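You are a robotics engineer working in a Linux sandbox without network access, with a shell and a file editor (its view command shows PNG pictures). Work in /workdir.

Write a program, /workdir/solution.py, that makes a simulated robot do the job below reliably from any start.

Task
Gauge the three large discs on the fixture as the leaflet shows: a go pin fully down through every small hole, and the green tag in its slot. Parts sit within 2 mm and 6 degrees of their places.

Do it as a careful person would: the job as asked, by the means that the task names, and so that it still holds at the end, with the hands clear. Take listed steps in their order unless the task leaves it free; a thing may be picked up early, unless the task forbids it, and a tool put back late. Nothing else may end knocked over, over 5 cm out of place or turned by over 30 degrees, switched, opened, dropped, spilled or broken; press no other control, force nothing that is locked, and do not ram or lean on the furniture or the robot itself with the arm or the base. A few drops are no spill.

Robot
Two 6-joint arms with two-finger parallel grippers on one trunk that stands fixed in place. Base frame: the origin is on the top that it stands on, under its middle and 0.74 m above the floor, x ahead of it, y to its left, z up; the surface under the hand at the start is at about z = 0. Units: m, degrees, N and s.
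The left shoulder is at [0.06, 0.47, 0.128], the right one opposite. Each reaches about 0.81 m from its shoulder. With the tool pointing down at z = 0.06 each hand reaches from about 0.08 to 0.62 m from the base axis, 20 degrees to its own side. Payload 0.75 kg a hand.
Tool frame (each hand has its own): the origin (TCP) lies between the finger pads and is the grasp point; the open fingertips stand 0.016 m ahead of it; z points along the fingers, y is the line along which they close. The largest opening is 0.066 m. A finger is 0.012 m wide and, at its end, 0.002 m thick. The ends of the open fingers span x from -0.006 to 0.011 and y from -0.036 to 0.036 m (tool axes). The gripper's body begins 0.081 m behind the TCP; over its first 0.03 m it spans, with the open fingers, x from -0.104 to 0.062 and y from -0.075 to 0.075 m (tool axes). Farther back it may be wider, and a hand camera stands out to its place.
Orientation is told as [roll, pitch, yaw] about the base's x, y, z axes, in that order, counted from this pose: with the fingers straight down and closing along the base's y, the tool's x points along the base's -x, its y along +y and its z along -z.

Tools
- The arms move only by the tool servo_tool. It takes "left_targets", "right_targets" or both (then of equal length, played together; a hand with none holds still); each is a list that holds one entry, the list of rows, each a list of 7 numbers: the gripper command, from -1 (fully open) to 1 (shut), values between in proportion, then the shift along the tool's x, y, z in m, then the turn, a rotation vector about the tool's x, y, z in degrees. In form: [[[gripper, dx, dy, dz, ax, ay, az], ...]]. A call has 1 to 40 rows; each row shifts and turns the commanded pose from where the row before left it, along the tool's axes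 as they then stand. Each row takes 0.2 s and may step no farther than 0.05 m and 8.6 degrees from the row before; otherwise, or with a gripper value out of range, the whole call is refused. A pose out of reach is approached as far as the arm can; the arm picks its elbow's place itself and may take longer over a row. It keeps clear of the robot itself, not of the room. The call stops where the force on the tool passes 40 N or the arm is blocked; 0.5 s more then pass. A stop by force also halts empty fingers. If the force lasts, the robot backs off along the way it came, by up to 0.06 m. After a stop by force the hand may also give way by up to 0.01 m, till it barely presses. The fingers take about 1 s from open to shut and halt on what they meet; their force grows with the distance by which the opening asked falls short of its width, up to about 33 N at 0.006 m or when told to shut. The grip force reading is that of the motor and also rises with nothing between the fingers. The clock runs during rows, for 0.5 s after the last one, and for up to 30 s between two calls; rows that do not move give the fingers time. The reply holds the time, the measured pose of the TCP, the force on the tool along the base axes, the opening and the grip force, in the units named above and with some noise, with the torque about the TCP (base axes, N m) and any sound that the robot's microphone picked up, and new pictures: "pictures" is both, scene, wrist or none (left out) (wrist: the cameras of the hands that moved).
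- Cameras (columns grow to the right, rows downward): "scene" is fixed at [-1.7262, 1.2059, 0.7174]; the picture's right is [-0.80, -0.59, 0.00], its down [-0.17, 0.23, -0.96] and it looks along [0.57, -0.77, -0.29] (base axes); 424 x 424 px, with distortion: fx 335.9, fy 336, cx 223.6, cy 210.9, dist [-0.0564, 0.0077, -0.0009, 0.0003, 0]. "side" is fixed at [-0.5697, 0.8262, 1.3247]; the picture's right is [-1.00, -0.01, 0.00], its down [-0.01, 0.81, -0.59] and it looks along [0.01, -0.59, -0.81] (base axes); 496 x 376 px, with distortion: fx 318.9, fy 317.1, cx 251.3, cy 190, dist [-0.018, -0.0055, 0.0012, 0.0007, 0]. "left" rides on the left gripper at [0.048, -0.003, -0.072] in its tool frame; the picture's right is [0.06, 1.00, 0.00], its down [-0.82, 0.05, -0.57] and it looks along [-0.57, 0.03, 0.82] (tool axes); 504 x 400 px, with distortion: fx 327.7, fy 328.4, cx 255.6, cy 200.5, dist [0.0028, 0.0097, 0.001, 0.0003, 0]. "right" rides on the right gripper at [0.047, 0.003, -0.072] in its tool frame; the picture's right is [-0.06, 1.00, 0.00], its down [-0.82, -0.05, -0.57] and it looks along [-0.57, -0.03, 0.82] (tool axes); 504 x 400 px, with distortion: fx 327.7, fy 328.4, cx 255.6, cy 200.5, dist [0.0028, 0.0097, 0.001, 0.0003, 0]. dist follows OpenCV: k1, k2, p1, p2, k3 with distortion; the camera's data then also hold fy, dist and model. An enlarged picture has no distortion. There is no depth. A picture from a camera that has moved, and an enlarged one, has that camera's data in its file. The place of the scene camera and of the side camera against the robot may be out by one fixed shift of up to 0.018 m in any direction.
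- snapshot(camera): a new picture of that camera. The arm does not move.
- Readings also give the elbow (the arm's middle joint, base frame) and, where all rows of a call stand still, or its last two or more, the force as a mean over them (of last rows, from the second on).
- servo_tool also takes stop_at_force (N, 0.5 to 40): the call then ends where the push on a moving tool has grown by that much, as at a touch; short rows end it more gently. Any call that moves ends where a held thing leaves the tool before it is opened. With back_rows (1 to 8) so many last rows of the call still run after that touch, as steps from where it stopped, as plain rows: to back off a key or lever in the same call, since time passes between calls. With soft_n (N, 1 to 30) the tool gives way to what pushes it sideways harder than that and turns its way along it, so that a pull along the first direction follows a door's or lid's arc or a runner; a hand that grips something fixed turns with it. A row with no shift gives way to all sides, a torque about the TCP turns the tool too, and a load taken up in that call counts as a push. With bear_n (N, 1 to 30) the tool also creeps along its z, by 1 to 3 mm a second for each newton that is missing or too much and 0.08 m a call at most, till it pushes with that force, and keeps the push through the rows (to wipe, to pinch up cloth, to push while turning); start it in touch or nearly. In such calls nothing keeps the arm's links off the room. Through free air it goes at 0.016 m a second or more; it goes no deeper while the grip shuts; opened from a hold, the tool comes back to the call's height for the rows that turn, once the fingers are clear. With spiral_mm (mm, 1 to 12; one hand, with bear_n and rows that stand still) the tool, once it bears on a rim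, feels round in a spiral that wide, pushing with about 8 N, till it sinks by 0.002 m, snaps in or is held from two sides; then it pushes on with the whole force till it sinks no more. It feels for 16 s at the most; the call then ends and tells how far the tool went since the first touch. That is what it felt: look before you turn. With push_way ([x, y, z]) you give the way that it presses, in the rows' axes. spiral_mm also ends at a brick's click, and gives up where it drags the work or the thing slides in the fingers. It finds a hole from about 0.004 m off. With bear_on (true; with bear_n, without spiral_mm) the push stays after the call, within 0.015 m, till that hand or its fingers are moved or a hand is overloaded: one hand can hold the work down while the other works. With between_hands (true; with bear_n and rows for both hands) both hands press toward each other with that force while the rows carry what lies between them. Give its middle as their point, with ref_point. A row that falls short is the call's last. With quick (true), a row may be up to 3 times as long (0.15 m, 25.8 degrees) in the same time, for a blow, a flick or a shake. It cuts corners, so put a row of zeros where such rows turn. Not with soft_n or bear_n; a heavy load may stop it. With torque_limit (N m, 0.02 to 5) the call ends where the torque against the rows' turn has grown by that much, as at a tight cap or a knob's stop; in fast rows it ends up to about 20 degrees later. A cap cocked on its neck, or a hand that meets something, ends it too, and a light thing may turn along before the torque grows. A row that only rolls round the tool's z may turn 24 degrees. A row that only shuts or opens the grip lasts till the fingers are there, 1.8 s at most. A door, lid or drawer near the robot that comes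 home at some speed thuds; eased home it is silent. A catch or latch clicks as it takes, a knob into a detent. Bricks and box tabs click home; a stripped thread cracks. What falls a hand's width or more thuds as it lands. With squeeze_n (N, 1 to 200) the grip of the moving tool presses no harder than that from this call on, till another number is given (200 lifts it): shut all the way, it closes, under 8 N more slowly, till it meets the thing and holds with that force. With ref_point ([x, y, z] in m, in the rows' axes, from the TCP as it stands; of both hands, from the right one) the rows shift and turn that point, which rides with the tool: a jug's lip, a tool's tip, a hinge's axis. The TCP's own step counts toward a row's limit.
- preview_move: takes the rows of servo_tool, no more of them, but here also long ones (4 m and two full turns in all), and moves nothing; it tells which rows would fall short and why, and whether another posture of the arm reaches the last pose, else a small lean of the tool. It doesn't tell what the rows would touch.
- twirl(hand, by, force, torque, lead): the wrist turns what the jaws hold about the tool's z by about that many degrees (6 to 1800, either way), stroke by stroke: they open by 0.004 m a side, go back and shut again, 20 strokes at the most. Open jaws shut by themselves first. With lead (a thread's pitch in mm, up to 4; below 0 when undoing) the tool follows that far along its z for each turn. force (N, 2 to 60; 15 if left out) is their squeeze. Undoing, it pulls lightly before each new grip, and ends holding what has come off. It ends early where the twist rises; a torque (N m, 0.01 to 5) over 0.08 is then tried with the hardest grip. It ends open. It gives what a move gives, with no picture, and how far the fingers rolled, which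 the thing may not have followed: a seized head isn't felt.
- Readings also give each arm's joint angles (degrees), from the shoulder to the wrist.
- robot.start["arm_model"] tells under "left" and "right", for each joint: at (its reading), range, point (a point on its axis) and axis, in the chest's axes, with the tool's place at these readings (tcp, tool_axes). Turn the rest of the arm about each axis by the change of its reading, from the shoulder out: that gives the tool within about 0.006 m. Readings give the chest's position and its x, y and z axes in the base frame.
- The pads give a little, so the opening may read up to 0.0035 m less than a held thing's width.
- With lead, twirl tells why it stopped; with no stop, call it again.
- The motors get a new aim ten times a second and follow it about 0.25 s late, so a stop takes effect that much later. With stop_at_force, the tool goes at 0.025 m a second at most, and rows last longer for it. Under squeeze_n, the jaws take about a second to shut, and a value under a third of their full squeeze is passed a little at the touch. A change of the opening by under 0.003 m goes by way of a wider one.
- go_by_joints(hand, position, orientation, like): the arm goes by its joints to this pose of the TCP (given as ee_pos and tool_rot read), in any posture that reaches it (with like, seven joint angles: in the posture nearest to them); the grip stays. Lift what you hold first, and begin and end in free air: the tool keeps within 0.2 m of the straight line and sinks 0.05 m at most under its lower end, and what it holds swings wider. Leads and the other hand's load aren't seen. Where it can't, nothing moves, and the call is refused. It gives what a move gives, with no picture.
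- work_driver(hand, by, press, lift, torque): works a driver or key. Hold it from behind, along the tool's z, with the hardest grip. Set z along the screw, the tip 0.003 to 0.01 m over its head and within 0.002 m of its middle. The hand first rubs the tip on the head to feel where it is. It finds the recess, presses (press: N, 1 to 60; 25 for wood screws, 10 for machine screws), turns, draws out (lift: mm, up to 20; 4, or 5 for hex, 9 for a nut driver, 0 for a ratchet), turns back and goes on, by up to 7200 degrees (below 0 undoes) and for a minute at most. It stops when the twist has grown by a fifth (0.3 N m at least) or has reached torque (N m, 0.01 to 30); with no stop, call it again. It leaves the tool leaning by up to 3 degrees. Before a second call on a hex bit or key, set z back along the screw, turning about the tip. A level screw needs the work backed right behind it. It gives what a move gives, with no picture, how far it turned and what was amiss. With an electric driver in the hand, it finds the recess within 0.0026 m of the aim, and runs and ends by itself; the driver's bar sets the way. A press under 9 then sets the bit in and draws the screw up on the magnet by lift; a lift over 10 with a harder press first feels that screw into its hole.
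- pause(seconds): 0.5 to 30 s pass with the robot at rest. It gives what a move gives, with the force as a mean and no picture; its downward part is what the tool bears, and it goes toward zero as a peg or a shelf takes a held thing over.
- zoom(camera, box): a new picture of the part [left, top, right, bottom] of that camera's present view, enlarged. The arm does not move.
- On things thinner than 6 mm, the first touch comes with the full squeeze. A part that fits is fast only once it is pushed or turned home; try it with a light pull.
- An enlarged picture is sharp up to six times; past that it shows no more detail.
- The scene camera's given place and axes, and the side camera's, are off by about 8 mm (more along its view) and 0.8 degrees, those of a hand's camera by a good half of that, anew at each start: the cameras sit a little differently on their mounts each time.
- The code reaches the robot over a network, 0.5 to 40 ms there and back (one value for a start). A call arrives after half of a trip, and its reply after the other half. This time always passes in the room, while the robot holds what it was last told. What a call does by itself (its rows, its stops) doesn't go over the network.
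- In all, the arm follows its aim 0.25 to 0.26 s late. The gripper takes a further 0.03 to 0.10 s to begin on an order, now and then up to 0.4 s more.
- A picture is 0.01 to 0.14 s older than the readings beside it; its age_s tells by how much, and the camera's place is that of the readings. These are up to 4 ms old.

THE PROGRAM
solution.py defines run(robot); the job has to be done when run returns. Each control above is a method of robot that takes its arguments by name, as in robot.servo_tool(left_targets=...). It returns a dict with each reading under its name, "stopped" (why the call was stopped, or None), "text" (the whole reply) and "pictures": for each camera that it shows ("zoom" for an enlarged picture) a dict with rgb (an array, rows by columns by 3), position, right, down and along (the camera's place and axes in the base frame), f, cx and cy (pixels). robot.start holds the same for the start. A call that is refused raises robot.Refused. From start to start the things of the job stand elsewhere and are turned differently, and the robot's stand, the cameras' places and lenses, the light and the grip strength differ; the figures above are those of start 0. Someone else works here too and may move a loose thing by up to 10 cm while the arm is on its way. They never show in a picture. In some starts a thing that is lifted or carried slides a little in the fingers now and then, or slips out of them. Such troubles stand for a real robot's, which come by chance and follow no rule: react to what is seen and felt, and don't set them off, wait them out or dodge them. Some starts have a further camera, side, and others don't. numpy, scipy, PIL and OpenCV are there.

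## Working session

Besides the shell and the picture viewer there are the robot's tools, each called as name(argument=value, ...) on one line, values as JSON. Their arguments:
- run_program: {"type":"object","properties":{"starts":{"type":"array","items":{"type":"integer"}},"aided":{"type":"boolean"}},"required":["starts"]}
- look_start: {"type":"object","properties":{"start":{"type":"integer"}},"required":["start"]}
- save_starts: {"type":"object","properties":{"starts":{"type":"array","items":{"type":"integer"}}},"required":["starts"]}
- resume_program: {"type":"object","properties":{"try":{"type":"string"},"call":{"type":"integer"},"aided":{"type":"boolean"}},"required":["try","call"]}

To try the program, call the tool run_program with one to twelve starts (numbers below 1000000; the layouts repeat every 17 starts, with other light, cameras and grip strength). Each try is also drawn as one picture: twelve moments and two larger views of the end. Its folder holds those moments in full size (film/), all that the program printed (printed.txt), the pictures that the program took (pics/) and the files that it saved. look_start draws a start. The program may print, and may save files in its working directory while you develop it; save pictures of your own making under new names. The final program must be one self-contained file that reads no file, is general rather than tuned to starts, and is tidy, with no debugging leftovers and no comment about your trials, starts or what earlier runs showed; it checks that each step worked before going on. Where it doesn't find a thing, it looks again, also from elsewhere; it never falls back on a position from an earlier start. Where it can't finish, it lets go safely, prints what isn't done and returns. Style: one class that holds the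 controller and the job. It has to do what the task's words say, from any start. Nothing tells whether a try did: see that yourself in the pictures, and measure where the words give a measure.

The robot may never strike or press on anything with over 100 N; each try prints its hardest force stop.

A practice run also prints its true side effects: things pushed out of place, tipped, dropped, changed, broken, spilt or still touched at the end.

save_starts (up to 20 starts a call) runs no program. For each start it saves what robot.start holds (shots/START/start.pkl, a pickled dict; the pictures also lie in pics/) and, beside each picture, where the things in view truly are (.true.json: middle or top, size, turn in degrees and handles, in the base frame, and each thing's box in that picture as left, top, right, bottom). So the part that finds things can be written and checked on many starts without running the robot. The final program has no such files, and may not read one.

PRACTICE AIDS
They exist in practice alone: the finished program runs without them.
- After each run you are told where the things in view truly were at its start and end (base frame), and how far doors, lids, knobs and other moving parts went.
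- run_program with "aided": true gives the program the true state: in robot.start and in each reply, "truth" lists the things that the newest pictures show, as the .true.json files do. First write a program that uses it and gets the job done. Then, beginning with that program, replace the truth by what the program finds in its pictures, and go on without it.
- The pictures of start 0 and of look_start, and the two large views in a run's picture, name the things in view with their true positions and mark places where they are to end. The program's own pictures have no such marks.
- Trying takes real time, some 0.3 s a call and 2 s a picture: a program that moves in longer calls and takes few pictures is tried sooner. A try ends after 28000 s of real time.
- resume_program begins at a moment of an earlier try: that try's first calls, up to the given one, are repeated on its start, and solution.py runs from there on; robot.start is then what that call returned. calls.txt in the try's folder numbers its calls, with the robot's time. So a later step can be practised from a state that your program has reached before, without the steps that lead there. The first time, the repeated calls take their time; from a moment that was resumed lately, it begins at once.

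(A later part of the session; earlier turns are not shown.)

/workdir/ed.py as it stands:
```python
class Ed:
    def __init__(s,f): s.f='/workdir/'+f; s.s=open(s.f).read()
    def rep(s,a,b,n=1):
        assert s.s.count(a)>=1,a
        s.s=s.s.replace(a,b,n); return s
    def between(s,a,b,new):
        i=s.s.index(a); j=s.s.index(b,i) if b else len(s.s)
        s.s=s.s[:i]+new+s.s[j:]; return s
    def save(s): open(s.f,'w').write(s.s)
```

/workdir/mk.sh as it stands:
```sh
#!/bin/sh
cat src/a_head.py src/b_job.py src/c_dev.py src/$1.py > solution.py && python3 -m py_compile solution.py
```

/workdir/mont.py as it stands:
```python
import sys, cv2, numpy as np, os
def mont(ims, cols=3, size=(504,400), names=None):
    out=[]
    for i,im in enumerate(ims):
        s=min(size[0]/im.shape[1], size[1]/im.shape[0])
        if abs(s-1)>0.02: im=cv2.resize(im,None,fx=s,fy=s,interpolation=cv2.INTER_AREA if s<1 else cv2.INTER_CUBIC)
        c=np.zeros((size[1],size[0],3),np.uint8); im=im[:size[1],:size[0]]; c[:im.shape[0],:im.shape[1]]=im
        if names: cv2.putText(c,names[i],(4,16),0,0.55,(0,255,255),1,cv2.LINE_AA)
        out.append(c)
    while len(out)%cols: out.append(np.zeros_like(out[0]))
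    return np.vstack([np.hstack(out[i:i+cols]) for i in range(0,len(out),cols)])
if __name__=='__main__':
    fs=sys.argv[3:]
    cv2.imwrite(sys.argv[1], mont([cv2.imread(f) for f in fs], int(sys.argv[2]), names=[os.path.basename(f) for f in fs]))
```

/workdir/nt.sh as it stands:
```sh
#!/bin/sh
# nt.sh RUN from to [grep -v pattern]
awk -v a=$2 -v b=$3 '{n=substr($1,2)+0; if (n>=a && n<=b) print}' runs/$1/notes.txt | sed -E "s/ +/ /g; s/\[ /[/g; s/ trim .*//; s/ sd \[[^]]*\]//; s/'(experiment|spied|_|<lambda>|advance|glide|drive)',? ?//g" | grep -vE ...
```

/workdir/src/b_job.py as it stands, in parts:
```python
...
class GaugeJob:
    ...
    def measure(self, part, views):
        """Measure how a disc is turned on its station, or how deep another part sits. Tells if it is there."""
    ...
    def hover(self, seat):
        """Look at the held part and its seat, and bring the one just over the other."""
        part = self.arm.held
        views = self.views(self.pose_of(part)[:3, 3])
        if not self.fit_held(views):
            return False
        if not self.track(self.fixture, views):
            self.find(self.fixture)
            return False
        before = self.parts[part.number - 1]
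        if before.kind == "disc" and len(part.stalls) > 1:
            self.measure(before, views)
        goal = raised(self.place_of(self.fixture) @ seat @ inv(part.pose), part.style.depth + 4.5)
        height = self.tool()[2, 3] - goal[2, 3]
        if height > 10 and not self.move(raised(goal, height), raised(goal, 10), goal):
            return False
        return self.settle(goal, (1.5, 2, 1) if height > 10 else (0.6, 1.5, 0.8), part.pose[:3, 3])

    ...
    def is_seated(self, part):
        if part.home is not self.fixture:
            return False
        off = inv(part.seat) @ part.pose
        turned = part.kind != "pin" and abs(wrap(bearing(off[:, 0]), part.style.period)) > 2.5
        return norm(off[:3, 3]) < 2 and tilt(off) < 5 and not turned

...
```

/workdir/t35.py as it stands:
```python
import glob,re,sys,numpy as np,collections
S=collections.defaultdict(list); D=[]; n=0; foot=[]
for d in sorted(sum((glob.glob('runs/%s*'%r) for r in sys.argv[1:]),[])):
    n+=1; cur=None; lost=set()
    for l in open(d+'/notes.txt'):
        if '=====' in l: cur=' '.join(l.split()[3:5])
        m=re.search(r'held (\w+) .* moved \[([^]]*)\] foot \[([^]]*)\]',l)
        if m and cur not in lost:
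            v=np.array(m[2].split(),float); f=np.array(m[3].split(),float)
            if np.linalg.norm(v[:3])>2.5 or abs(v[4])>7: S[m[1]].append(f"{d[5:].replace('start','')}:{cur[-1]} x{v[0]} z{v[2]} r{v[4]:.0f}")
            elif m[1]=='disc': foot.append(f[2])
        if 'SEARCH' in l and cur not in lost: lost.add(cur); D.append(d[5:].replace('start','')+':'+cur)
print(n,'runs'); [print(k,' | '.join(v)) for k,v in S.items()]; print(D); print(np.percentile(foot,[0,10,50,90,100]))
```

run_program(starts=[222,223,227,237,201,206,212,14], aided=true)

```text
start 222: the program ran to its end; ended at 631 s after 510 calls; force stops 0; side effects: none; picture: runs/030_start222/film.png
truly, at the start (base frame, m): gauged tag middle [0.31, 0.251, 0.041], turned -76.0 degrees; large flange disc middle [0.219, 0.308, 0.027], turned -24.0 degrees; go pin middle [0.248, -0.256, 0.03], turned -68.0 degrees; go pin middle [0.261, -0.289, 0.03], turned -68.0 degrees; go pin middle [0.275, -0.322, 0.03], turned -68.0 degrees; large flange disc middle [0.238, 0.231, 0.027], turned 39.0 degrees; go pin middle [0.282, -0.242, 0.03], turned -68.0 degrees; go pin middle [0.295, -0.276, 0.03], turned -68.0 degrees; go pin middle [0.308, -0.309, 0.03], turned -68.0 degrees; large flange disc middle [0.291, 0.327, 0.027], turned -68.0 degrees; go pin middle [0.315, -0.229, 0.03], turned -68.0 degrees; go pin middle [0.328, -0.263, 0.03], turned -68.0 degrees; go pin middle [0.342, -0.296, 0.03], turned -68.0 degrees; leaflet middle [0.513, -0.001, 0.133], turned -95.0 degrees; gauge fixture middle [0.258, -0.01, 0.02], turned -90.0 degrees; pin rack middle [0.295, -0.276, 0.009], turned -68.0 degrees
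truly, at the end (base frame, m): gauged tag middle [0.268, -0.123, 0.048], turned -90.0 degrees; large flange disc middle [0.258, -0.06, 0.035], turned 0.0 degrees; large flange disc middle [0.258, 0.1, 0.035], turned -120.0 degrees; go pin middle [0.25, -0.073, 0.044], turned -20.0 degrees; go pin middle [0.274, -0.06, 0.044], turned -36.0 degrees; disc stand middle [0.262, 0.278, 0.016], turned -76.0 degrees; pin rack middle [0.296, -0.275, 0.009], turned -68.0 degrees; gearbox cover middle [0.233, 0.635, 0.008], turned -86.0 degrees; ring gear middle [0.228, 0.78, 0.009], turned -84.0 degrees; ring gear middle [0.328, 0.78, 0.009], turned -98.0 degrees; gauge fixture middle [0.258, -0.01, 0.02], turned -90.0 degrees
Done: three discs, nine pins and the tag are seated.
tries [3, 2, 2, 2, 3, 2, 2, 2, 3, 2, 2, 2, 2]
calls 510 pictures 118 time 630.7

start 223: the program ran to its end; ended at 657 s after 519 calls; force stops 0; side effects: none; picture: runs/030_start223/film.png
truly, at the start (base frame, m): gauged tag middle [0.338, 0.274, 0.041], turned -80.0 degrees; large flange disc middle [0.25, 0.338, 0.027], turned -28.0 degrees; large flange disc middle [0.264, 0.259, 0.027], turned 35.0 degrees; large flange disc middle [0.324, 0.351, 0.027], turned -72.0 degrees; gauge fixture middle [0.308, -0.01, 0.02], turned -90.0 degrees; pin rack middle [0.206, -0.269, 0.009], turned -98.0 degrees; leaflet middle [0.564, 0.083, 0.133], turned -92.0 degrees; disc stand middle [0.292, 0.305, 0.016], turned -80.0 degrees
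truly, at the end (base frame, m): gauged tag middle [0.318, -0.123, 0.048], turned -90.0 degrees; large flange disc middle [0.308, 0.02, 0.035], turned -120.0 degrees; large flange disc middle [0.308, -0.06, 0.035], turned 0.0 degrees; large flange disc middle [0.308, 0.1, 0.035], turned -120.0 degrees; go pin middle [0.3, -0.073, 0.044], turned -49.0 degrees; pin rack middle [0.206, -0.269, 0.009], turned -98.0 degrees; disc stand middle [0.292, 0.305, 0.016], turned -80.0 degrees; gearbox cover middle [0.283, 0.635, 0.008], turned -86.0 degrees; thumb nut middle [0.378, 0.605, 0.008], turned -90.0 degrees; thumb nut middle [0.378, 0.67, 0.008], turned -90.0 degrees; ring gear middle [0.278, 0.78, 0.009], turned -84.0 degrees; ring gear middle [0.378, 0.78, 0.009], turned -98.0 degrees; gauge fixture middle [0.308, -0.01, 0.02], turned -90.0 degrees
Done: three discs, nine pins and the tag are seated.
tries [3, 2, 2, 2, 3, 2, 2, 2, 3, 2, 2, 2, 2]
calls 519 pictures 118 time 656.6

start 227: the program ran to its end; ended at 620 s after 498 calls; force stops 0; side effects: none; picture: runs/030_start227/film.png
truly, at the start (base frame, m): gauged tag middle [0.106, 0.255, 0.041], turned -72.0 degrees; large flange disc middle [0.011, 0.306, 0.027], turned -20.0 degrees; large flange disc middle [0.035, 0.23, 0.027], turned 43.0 degrees; large flange disc middle [0.083, 0.329, 0.027], turned -64.0 degrees; leaflet middle [0.347, 0.072, 0.133], turned -92.0 degrees; gauge fixture middle [0.158, -0.01, 0.02], turned -90.0 degrees; pin rack middle [0.12, -0.28, 0.009], turned -101.0 degrees; disc stand middle [0.057, 0.279, 0.016], turned -72.0 degrees
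truly, at the end (base frame, m): gauged tag middle [0.168, -0.124, 0.048], turned -90.0 degrees; large flange disc middle [0.158, 0.02, 0.035], turned 0.0 degrees; large flange disc middle [0.158, -0.06, 0.035], turned 0.0 degrees; go pin middle [0.174, -0.06, 0.044], turned -19.0 degrees; large flange disc middle [0.158, 0.1, 0.035], turned -120.0 degrees; go pin middle [0.15, -0.073, 0.044], turned -63.0 degrees; pin rack middle [0.121, -0.282, 0.009], turned -101.0 degrees; disc stand middle [0.057, 0.279, 0.016], turned -72.0 degrees; gearbox cover middle [0.133, 0.635, 0.008], turned -86.0 degrees; thumb nut middle [0.228, 0.67, 0.008], turned -90.0 degrees; leaflet middle [0.347, 0.072, 0.133], turned -92.0 degrees; ring gear middle [0.228, 0.78, 0.009], turned -98.0 degrees; ring gear middle [0.128, 0.78, 0.009], turned -84.0 degrees; gauge fixture middle [0.158, -0.01, 0.02], turned -90.0 degrees
Done: three discs, nine pins and the tag are seated.
tries [3, 2, 2, 2, 3, 2, 2, 2, 3, 2, 2, 2, 2]
calls 498 pictures 118 time 619.7

start 237: the program ran to its end; ended at 830 s after 651 calls; force stops 0; side effects: none; picture: runs/030_start237/film.png
truly, at the start (base frame, m): gauged tag middle [0.111, 0.266, 0.041], turned -67.0 degrees; large flange disc middle [0.012, 0.309, 0.027], turned -15.0 degrees; large flange disc middle [0.043, 0.235, 0.027], turned 48.0 degrees; large flange disc middle [0.081, 0.338, 0.027], turned -59.0 degrees; pin rack middle [0.089, -0.273, 0.009], turned -116.0 degrees; leaflet middle [0.396, -0.018, 0.133], turned -99.0 degrees; gearbox cover middle [0.083, 0.635, 0.008], turned -86.0 degrees; ring gear middle [0.178, 0.78, 0.009], turned -98.0 degrees; disc stand middle [0.059, 0.285, 0.016], turned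 -67.0 degrees
truly, at the end (base frame, m): gauged tag middle [0.118, -0.124, 0.048], turned -90.0 degrees; large flange disc middle [0.108, 0.02, 0.035], turned 0.0 degrees; go pin middle [0.1, -0.074, 0.044], turned -89.0 degrees; large flange disc middle [0.108, -0.06, 0.035], turned 120.0 degrees; go pin middle [0.124, -0.06, 0.044], turned -109.0 degrees; large flange disc middle [0.108, 0.1, 0.035], turned 0.0 degrees; pin rack middle [0.09, -0.27, 0.009], turned -116.0 degrees; disc stand middle [0.06, 0.285, 0.016], turned -67.0 degrees; gearbox cover middle [0.083, 0.635, 0.008], turned -86.0 degrees; ring gear middle [0.178, 0.78, 0.009], turned -98.0 degrees; ring gear middle [0.078, 0.78, 0.009], turned -84.0 degrees; leaflet middle [0.396, -0.018, 0.133], turned -99.0 degrees
Done: three discs, nine pins and the tag are seated.
tries [6, 5, 2, 2, 3, 2, 2, 2, 3, 2, 2, 2, 3]
calls 651 pictures 148 time 830.5

start 201: the program ran to its end; ended at 676 s after 526 calls; force stops 0; side effects: none; picture: runs/030_start201/film.png
truly, at the start (base frame, m): gauged tag middle [0.256, 0.317, 0.041], turned -99.0 degrees; large flange disc middle [0.193, 0.405, 0.027], turned -47.0 degrees; large flange disc middle [0.181, 0.326, 0.027], turned 16.0 degrees; large flange disc middle [0.267, 0.394, 0.027], turned -91.0 degrees; go pin middle [0.3, -0.219, 0.03], turned -95.0 degrees; go pin middle [0.297, -0.254, 0.03], turned -95.0 degrees; go pin middle [0.293, -0.29, 0.03], turned -95.0 degrees; leaflet middle [0.437, 0.062, 0.133], turned -88.0 degrees; pin rack middle [0.261, -0.251, 0.009], turned -95.0 degrees; gauge fixture middle [0.158, 0.04, 0.02], turned -90.0 degrees; disc stand middle [0.222, 0.36, 0.016], turned -99.0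 degrees
truly, at the end (base frame, m): gauged tag middle [0.168, -0.073, 0.048], turned -90.0 degrees; large flange disc middle [0.158, 0.07, 0.035], turned -121.0 degrees; go pin middle [0.15, 0.164, 0.044], turned 25.0 degrees; large flange disc middle [0.158, -0.01, 0.035], turned 0.0 degrees; go pin middle [0.174, -0.01, 0.044], turned -10.0 degrees; go pin middle [0.174, 0.15, 0.044], turned -80.0 degrees; large flange disc middle [0.158, 0.15, 0.035], turned -120.0 degrees; go pin middle [0.15, -0.023, 0.044], turned -100.0 degrees; disc stand middle [0.222, 0.36, 0.016], turned -99.0 degrees; pin rack middle [0.261, -0.251, 0.009], turned -95.0 degrees; thumb nut middle [0.228, 0.655, 0.008], turned -90.0 degrees; gearbox cover middle [0.133, 0.685, 0.008], turned -86.0 degrees; thumb nut middle [0.228, 0.72, 0.008], turned -90.0 degrees; gauge fixture middle [0.158, 0.04, 0.02], turned -90.0 degrees; leaflet middle [0.437, 0.062, 0.133], turned -88.0 degrees
Done: three discs, nine pins and the tag are seated.
tries [3, 2, 2, 2, 3, 2, 2, 2, 3, 2, 2, 2, 2]
calls 526 pictures 119 time 676.4

start 206: the program ran to its end; ended at 655 s after 523 calls; force stops 0; side effects: none; picture: runs/030_start206/film.png
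truly, at the start (base frame, m): gauged tag middle [0.338, 0.274, 0.041], turned -80.0 degrees; large flange disc middle [0.25, 0.338, 0.027], turned -28.0 degrees; large flange disc middle [0.265, 0.259, 0.027], turned 35.0 degrees; large flange disc middle [0.324, 0.351, 0.027], turned -72.0 degrees; gauge fixture middle [0.308, -0.01, 0.02], turned -90.0 degrees; leaflet middle [0.564, 0.083, 0.133], turned -92.0 degrees; pin rack middle [0.206, -0.269, 0.009], turned -98.0 degrees; disc stand middle [0.292, 0.305, 0.016], turned -80.0 degrees
truly, at the end (base frame, m): gauged tag middle [0.317, -0.123, 0.048], turned -90.0 degrees; large flange disc middle [0.308, 0.02, 0.035], turned -120.0 degrees; large flange disc middle [0.308, -0.06, 0.035], turned 0.0 degrees; large flange disc middle [0.308, 0.1, 0.035], turned -120.0 degrees; go pin middle [0.3, -0.074, 0.044], turned -50.0 degrees; pin rack middle [0.206, -0.269, 0.009], turned -99.0 degrees; disc stand middle [0.292, 0.305, 0.016], turned -80.0 degrees; gearbox cover middle [0.283, 0.635, 0.008], turned -86.0 degrees; ring gear middle [0.278, 0.78, 0.009], turned -84.0 degrees; ring gear middle [0.378, 0.78, 0.009], turned -98.0 degrees; gauge fixture middle [0.308, -0.01, 0.02], turned -90.0 degrees
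Done: three discs, nine pins and the tag are seated.
tries [3, 2, 2, 2, 3, 2, 2, 2, 3, 2, 2, 2, 3]
calls 523 pictures 122 time 655.1

start 212: the program ran to its end; ended at 771 s after 584 calls; force stops 0; side effects: none; picture: runs/030_start212/film.png
truly, at the start (base frame, m): gauged tag middle [0.37, 0.332, 0.041], turned -73.0 degrees; large flange disc middle [0.276, 0.386, 0.027], turned -21.0 degrees; large flange disc middle [0.299, 0.309, 0.027], turned 42.0 degrees; large flange disc middle [0.347, 0.407, 0.027], turned -65.0 degrees; go pin middle [0.289, -0.262, 0.03], turned -119.0 degrees; gauge fixture middle [0.308, 0.04, 0.02], turned -90.0 degrees; pin rack middle [0.24, -0.276, 0.009], turned -119.0 degrees; leaflet middle [0.607, -0.007, 0.133], turned -97.0 degrees; disc stand middle [0.321, 0.357, 0.016], turned -73.0 degrees
truly, at the end (base frame, m): gauged tag middle [0.318, -0.073, 0.048], turned -90.0 degrees; large flange disc middle [0.308, 0.07, 0.035], turned -120.0 degrees; large flange disc middle [0.308, -0.01, 0.035], turned 0.0 degrees; go pin middle [0.324, -0.01, 0.044], turned -20.0 degrees; large flange disc middle [0.308, 0.15, 0.035], turned -120.0 degrees; go pin middle [0.3, -0.023, 0.044], turned -130.0 degrees; pin rack middle [0.241, -0.277, 0.009], turned -119.0 degrees; disc stand middle [0.32, 0.356, 0.016], turned -73.0 degrees; gearbox cover middle [0.283, 0.685, 0.008], turned -86.0 degrees; thumb nut middle [0.378, 0.655, 0.008], turned -90.0 degrees; thumb nut middle [0.378, 0.72, 0.008], turned -90.0 degrees; gauge fixture middle [0.308, 0.04, 0.02], turned -90.0 degrees
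Done: three discs, nine pins and the tag are seated.
tries [3, 2, 2, 2, 3, 2, 2, 2, 3, 2, 2, 2, 3]
calls 584 pictures 123 time 771.3

start 14: the program ran to its end; ended at 613 s after 506 calls; force stops 0; side effects: none; picture: runs/030_start14/film.png
truly, at the start (base frame, m): gauged tag middle [0.256, 0.317, 0.041], turned -99.0 degrees; large flange disc middle [0.193, 0.405, 0.027], turned -47.0 degrees; large flange disc middle [0.181, 0.326, 0.027], turned 16.0 degrees; large flange disc middle [0.268, 0.394, 0.027], turned -91.0 degrees; go pin middle [0.3, -0.219, 0.03], turned -95.0 degrees; go pin middle [0.297, -0.255, 0.03], turned -95.0 degrees; go pin middle [0.293, -0.29, 0.03], turned -95.0 degrees; leaflet middle [0.437, 0.062, 0.133], turned -88.0 degrees; pin rack middle [0.261, -0.251, 0.009], turned -95.0 degrees; gauge fixture middle [0.158, 0.04, 0.02], turned -90.0 degrees; disc stand middle [0.222, 0.36, 0.016], turned -99.0 degrees
truly, at the end (base frame, m): gauged tag middle [0.168, -0.074, 0.048], turned -90.0 degrees; large flange disc middle [0.158, 0.07, 0.035], turned -120.0 degrees; large flange disc middle [0.158, -0.01, 0.035], turned 0.0 degrees; go pin middle [0.15, -0.023, 0.044], turned -100.0 degrees; disc stand middle [0.222, 0.36, 0.016], turned -99.0 degrees; pin rack middle [0.261, -0.251, 0.009], turned -95.0 degrees; gearbox cover middle [0.133, 0.685, 0.008], turned -86.0 degrees; thumb nut middle [0.228, 0.72, 0.008], turned -90.0 degrees; gauge fixture middle [0.158, 0.04, 0.02], turned -90.0 degrees; leaflet middle [0.437, 0.062, 0.133], turned -88.0 degrees
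Done: three discs, nine pins and the tag are seated.
tries [3, 2, 2, 2, 3, 2, 2, 2, 3, 2, 2, 2, 2]
calls 506 pictures 119 time 613.3
```

```bash
cd /workdir; python3 sm.py 030 | grep -v shares | cut -c1-215; python3 t35.py 030
```

```text
## runs/030_start14
## runs/030_start201
   disc 2 [212 p49] held disc SLID 155 null 26 237 4.22 best 244 17 1.29 moved [4.7 -0.1 0.9 -0.2 1.5 -2. ] foot [7. -0.1 10. ] w 42.8
## runs/030_start206
   pin 5 [255 p65] held pin SLID 55 null 85 17 3.88 best 87 15 0.98 moved [0.3 -0. 1.6 0.1 -0.4 -0. ] foot [14.9 -0.1 41.6] w 10.6
   disc 3 [331 p82] held disc SLID 55 null 284 9 26.04 best 286 8 0.45 moved [0.5 -0. 2.8 -0.3 -0.4 0. ] foot [3.3 -0. 11.4] w 42.9
   tag 1 [490 p117] ease (0.3 0.3 18.5 F1) (0.7 -0.3 17.7 F4) (0.8 -0.3 14.8 F4) (1.2 -0.9 14.3 F8) (1.5 -1.0 14.4 F10)
## runs/030_start212
   tag 1 [545 p118] held tag SLID 55 null 53 3 8.85 best 52 3 2.07 moved [0.3 0. 1.5 -0. 2.6 -0. ] foot [1. 0. 48.] w 1.4
   tag 1 [556 p118] ease (-0.3 0.6 20.1 F3) (-0.1 0.2 20.2 F3) (0.5 -0.5 17.1 F3) (0.4 -0.5 17.0 F4) (0.8 -1.4 16.7 F8) (1.2 -1.6 15.0 F9) (1.2 -0.5 13.5 F9) (1.3 -0.5 13.5 F10)
## runs/030_start222
   disc 1 [41 p16] held disc SLID 155 null 278 14 39.45 best 276 18 0.35 moved [-3.3 0.1 0.6 -0.3 -1.7 0. ] foot [-1.7 0.1 8.8] w 42.6
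## runs/030_start223
## runs/030_start227
## runs/030_start237
   disc 1 [51 p17] ease (-0.6 -0.6 12.9 F1) (-0.9 1.3 11.0 F3) (-0.8 1.3 10.5 F10) (-0.6 1.3 10.4 F13)
   pin 1 [114 p30] ease (0.2 -0.4 21.6 F-1) (-0.2 0.6 21.1 F3) (-0.1 0.5 18.8 F3) (-0.2 1.0 18.6 F10)
   pin 1 [130 p34] ease (-0.5 -0.1 22.0 F2) (-0.8 -0.8 20.0 F2) (-0.8 0.1 20.0 F2) (-0.7 1.4 18.3 F10)
   pin 1 [149 p38] ease (-0.2 0.4 23.9 F1) (-0.3 0.1 20.7 F3) (-0.1 -0.4 18.2 F9)
   disc 1 [166 p43] held disc SLID 155 null 40 242 6.85 best 272 5 1.14 moved [5.1 -0. 1.7 0. 1.9 0.8] foot [6. -0. 10.3] w 43.1
   tag 1 [624 p143] ease (0.4 -0.1 19.8 F2) (0.2 1.6 16.8 F3) (0.0 0.9 14.6 F3) (0.1 -0.7 14.4 F5) (0.1 -0.8 14.2 F13)
8 runs
disc 030_201:2 x4.7 z0.9 r2 | 030_206:3 x0.5 z2.8 r-0 | 030_222:1 x-3.3 z0.6 r-2 | 030_237:1 x5.1 z1.7 r2
[]
[ 7.3   7.6   8.55  9.96 11.3 ]
```

```bash
cd /workdir && W=230 ./nt.sh 030_start237 24 190 "see |settle|fingers"
```

```text
[31 p12] ease (1.3 0.0 16.7 F2) (1.5 1.7 9.8 F5) (1.5 0.2 2.5 F4) (0.4 0.6 -1.7 F5)
[36 p13] ease (-0.0 -0.0 -12.9 F9) (0.0 0.2 -11.6 F-8) (-0.0 0.3 -2.9 F-7) (-0.1 0.0 0.2 F-8)
[36 p13] ===== disc 1 from left t 62.9
[39 p15] held disc 1 null 261 13 0.13 best 261 13 0.13 moved [-0. 0.1 -0.2 0.1 -0. 0.3] foot [1.5 0.1 7.4] w 42.8
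[44 p17] held disc 1 null 263 11 0.14 best 263 11 0.14 moved [0. 0.1 -0.2 -0. -0. 0.2] foot [1.5 0.1 7.3] w 42.8
[51 p17] ease (-0.6 -0.6 12.9 F1) (-0.9 1.3 11.0 F3) (-0.8 1.3 10.5 F10) (-0.6 1.3 10.4 F13)
[53 p17] ease (-0.1 -0.0 -6.0 F13) (-0.4 0.0 -3.1 F-7) (-0.4 -0.6 0.5 F-7)
[53 p17] ===== disc 1 from left t 84.0
[56 p19] held disc 1 null 261 13 0.15 best 261 13 0.15 moved [0. 0.1 -0.2 0.1 0. 0.2] foot [1.5 0.1 7.3] w 42.8
[60 p21] held disc 1 null 261 13 0.12 best 261 13 0.12 moved [-0. 0.1 -0.1 -0. -0. 0.2] foot [1.5 0.1 7.4] w 42.8
[72 p21] ease (-0.7 -0.2 13.8 F2) (-0.7 0.5 11.9 F4) (-0.6 0.6 9.3 F3) (-0.5 -0.4 5.6 F3) (-0.4 -0.0 2.8 F4) (-0.2 -0.0 1.2 F10) (-0.2 -0.0 1.2 F13)
[75 p21] ease (-0.1 -0.0 -12.0 F4) (-0.2 -1.0 -1.8 F-5) (-0.2 -0.6 -0.5 F-8)
[78 p23] measure disc 1 True 297 [0.95 0.67 0.68 0.68] 0.95 [-0. 0.1 0.3 -0.7 -0.3 119.8]
[78 p23] ===== pin 1 from rack t 110.6
[79 p23] PLAN right pin cost 1.43 lean 10.0 heading 74.54 q [75. -39. 160. -0. 49. 0.] strain 0.31 gap 6.63
[90 p25] ease (-0.1 0.5 31.6 F2) (0.2 0.1 24.2 F5) (-0.0 -0.1 15.7 F4) (-0.1 -0.8 7.5 F4) (0.7 0.1 -0.1 F4)
[94 p26] ease (-0.0 0.0 -13.0 F3) (-0.3 0.4 -4.5 F-6) (0.1 -0.0 0.9 F-6)
[94 p26] ===== pin 1 from right t 134.7
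[97 p28] held pin 55 null 81 9 0.23 best 81 9 0.23 moved [0.1 0. 0. -0.1 -0.1 0. ] foot [8.4 0.1 42.8] w 10.4
[104 p30] held pin 55 null 78 9 0.39 best 78 9 0.39 moved [0.1 -0. 0. -0.1 -0.7 0. ] foot [8. 0. 42.9] w 10.4
[114 p30] ease (0.2 -0.4 21.6 F-1) (-0.2 0.6 21.1 F3) (-0.1 0.5 18.8 F3) (-0.2 1.0 18.6 F10)
[115 p30] ease (-0.1 0.0 -6.0 F10) (0.3 2.9 4.4 F-4)
[115 p30] ===== pin 1 from right t 168.0
[118 p32] held pin 55 null 78 9 0.1 best 78 9 0.1 moved [0.1 0. -0. 0.1 -0.7 -0. ] foot [8. -0. 42.8] w 10.4
[122 p34] held pin 55 null 74 13 0.18 best 74 13 0.18 moved [0.1 -0. 0.1 -0.1 -0.6 0. ] foot [8.1 0. 42.9] w 10.4
[130 p34] ease (-0.5 -0.1 22.0 F2) (-0.8 -0.8 20.0 F2) (-0.8 0.1 20.0 F2) (-0.7 1.4 18.3 F10)
[131 p34] ease (-0.0 -0.0 -6.0 F10) (0.2 0.6 3.1 F-5)
[131 p34] ===== pin 1 from right t 189.8
[134 p36] held pin 1 null 85 4 0.17 best 85 4 0.17 moved [0. 0. -0.1 0.1 -0.6 -0. ] foot [8. -0. 42.7] w 10.4
[134 p36] measure disc 1 True 242 [0.69 0.7 0.92 0.67] 0.93 [-0.1 0. 0.5 0.1 -0.6 132. ]
[140 p38] held pin 55 null 75 12 0.2 best 75 12 0.2 moved [0.1 -0. -0. -0.1 -0.7 0. ] foot [8. 0.1 42.8] w 10.4
[140 p38] measure disc 1 True 223 [0.96 0.73 0.67 0.7 ] 0.96 [-0.1 0. 0.6 0.3 -0.9 132. ]
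[149 p38] ease (-0.2 0.4 23.9 F1) (-0.3 0.1 20.7 F3) (-0.1 -0.4 18.2 F9)
[150 p38] ease (-0.0 0.0 -6.0 F9) (-0.3 1.7 2.4 F-4)
[150 p38] ===== disc 1 from fixture t 217.7
[151 p38] PLAN left disc cost 0.14 lean 5.0 heading -77.04 q [84. 11. 114. -1. 52. 7.] strain 0.01 gap 9.91
[159 p40] ease (1.6 -0.4 18.4 F2) (0.9 1.6 10.4 F3) (-0.1 1.5 3.3 F3) (0.0 1.2 -1.6 F4)
[163 p41] ease (-0.1 -0.0 -13.0 F2) (-0.1 -0.3 -6.1 F-8) (-0.9 0.5 1.9 F-7)
[163 p41] ===== disc 1 from left t 238.2
[166 p43] held disc SLID 155 null 40 242 6.85 best 272 5 1.14 moved [5.1 -0. 1.7 0. 1.9 0.8] foot [6. -0. 10.3] w 43.1
[169 p45] held disc 1 null 275 7 0.01 best 275 7 0.01 moved [0. 0. -0. 0. 0. 0.] foot [6.1 -0. 10.3] w 43.1
[179 p45] ease (0.2 0.2 14.5 F2) (-0.0 1.6 10.5 F4) (0.0 0.9 7.3 F3) (-0.3 0.4 4.0 F5) (-0.1 0.5 1.7 F4) (-0.2 -0.3 0.9 F8)
[182 p45] ease (-0.1 -0.0 -12.0 F4) (-0.6 0.1 -4.4 F-8) (-0.7 -0.5 0.7 F-7)
[185 p47] measure disc 1 True 304 [0.92 0.84 0.66 0.64] 0.92 [0.1 0.3 0.6 -0.6 -0. 119.8]
[185 p47] ===== pin 1 from right t 263.4
[189 p49] held pin 1 null 84 2 1.57 best 84 2 1.57 moved [0.4 0. 0.5 0. -0.9 -0. ] foot [8.2 -0. 43.3] w 10.4
[189 p49] measure disc 1 True 232 [0.91 0.91 0.87 0.69] 0.91 [0.1 0.3 0.6 -0.7 0. 119.6]
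```

```bash
cd /workdir && python3 show.py 030_start237 3 1 23 28 30 32 34 36
```

```text
(no output)
```

View /workdir/my/a.png

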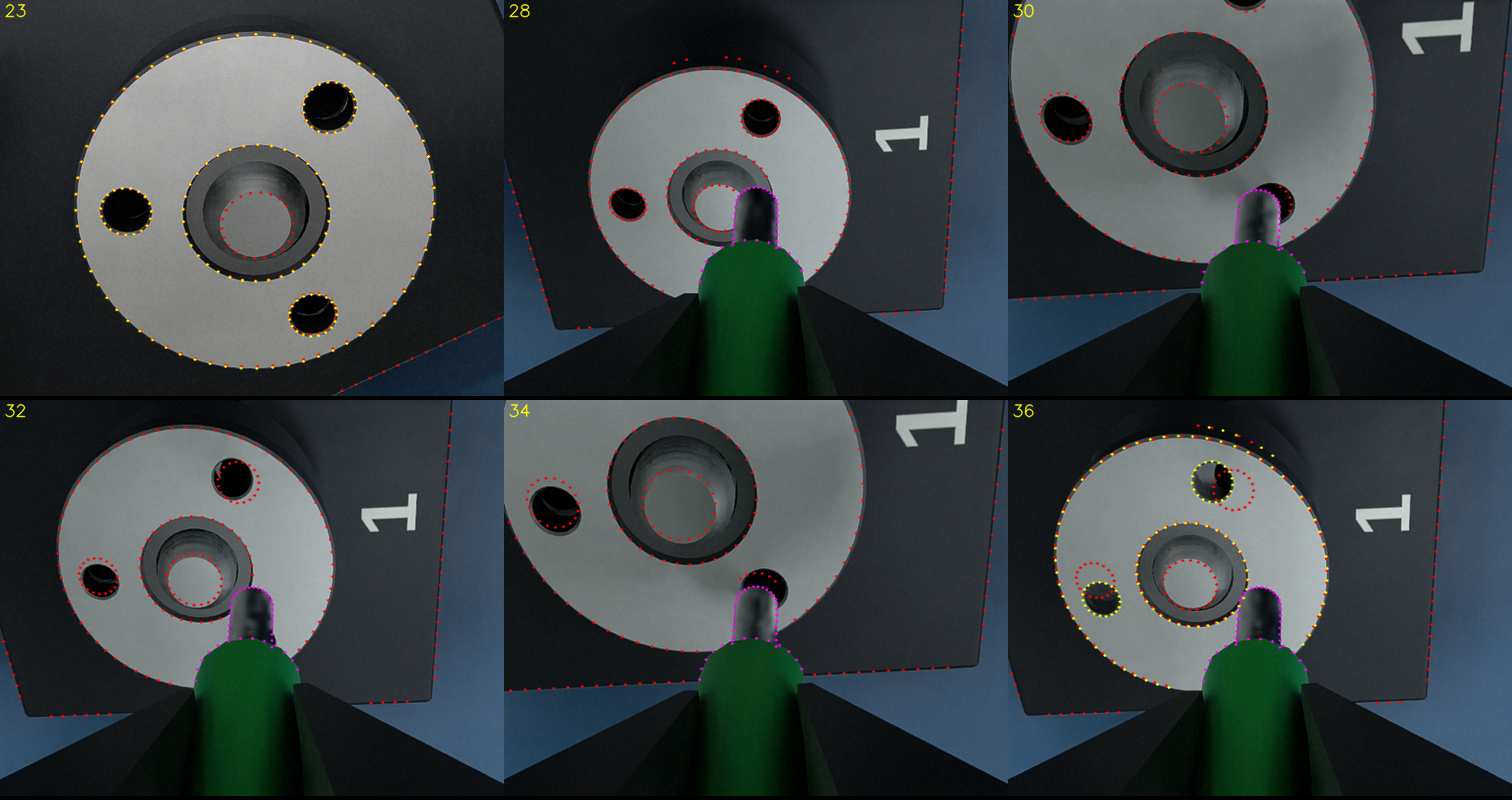

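```bash
cd /workdir && python3 - <<'E'
from ed import Ed
e=Ed('src/b_job.py')
e.rep('''        before = self.parts[part.number - 1]
        if before.kind == "disc" and len(part.stalls) > 1:
            self.measure(before, views)
''','''        # A disc's first pin may have turned it by missing its hole.
        before = self.parts[part.number - 1]
        if before.kind == "disc" and part.stalls and self.measure(before, views) and not self.is_seated(before):
            return False
''')
e.save()
E
./mk.sh e0; grep -n "height=3.0\|share < 0.58\|0.02 \* off" src/b_job.py
```

```text
15:        height=3.0, backs=[0], under=2.5, headings=range(-180, 180, 10), lean=5, width=2 * DISC_RADIUS,
369:        if fit.share < min(0.5 + 0.02 * off, 0.62) or fit.count < 50:
455:        if fit.share < 0.58:
```

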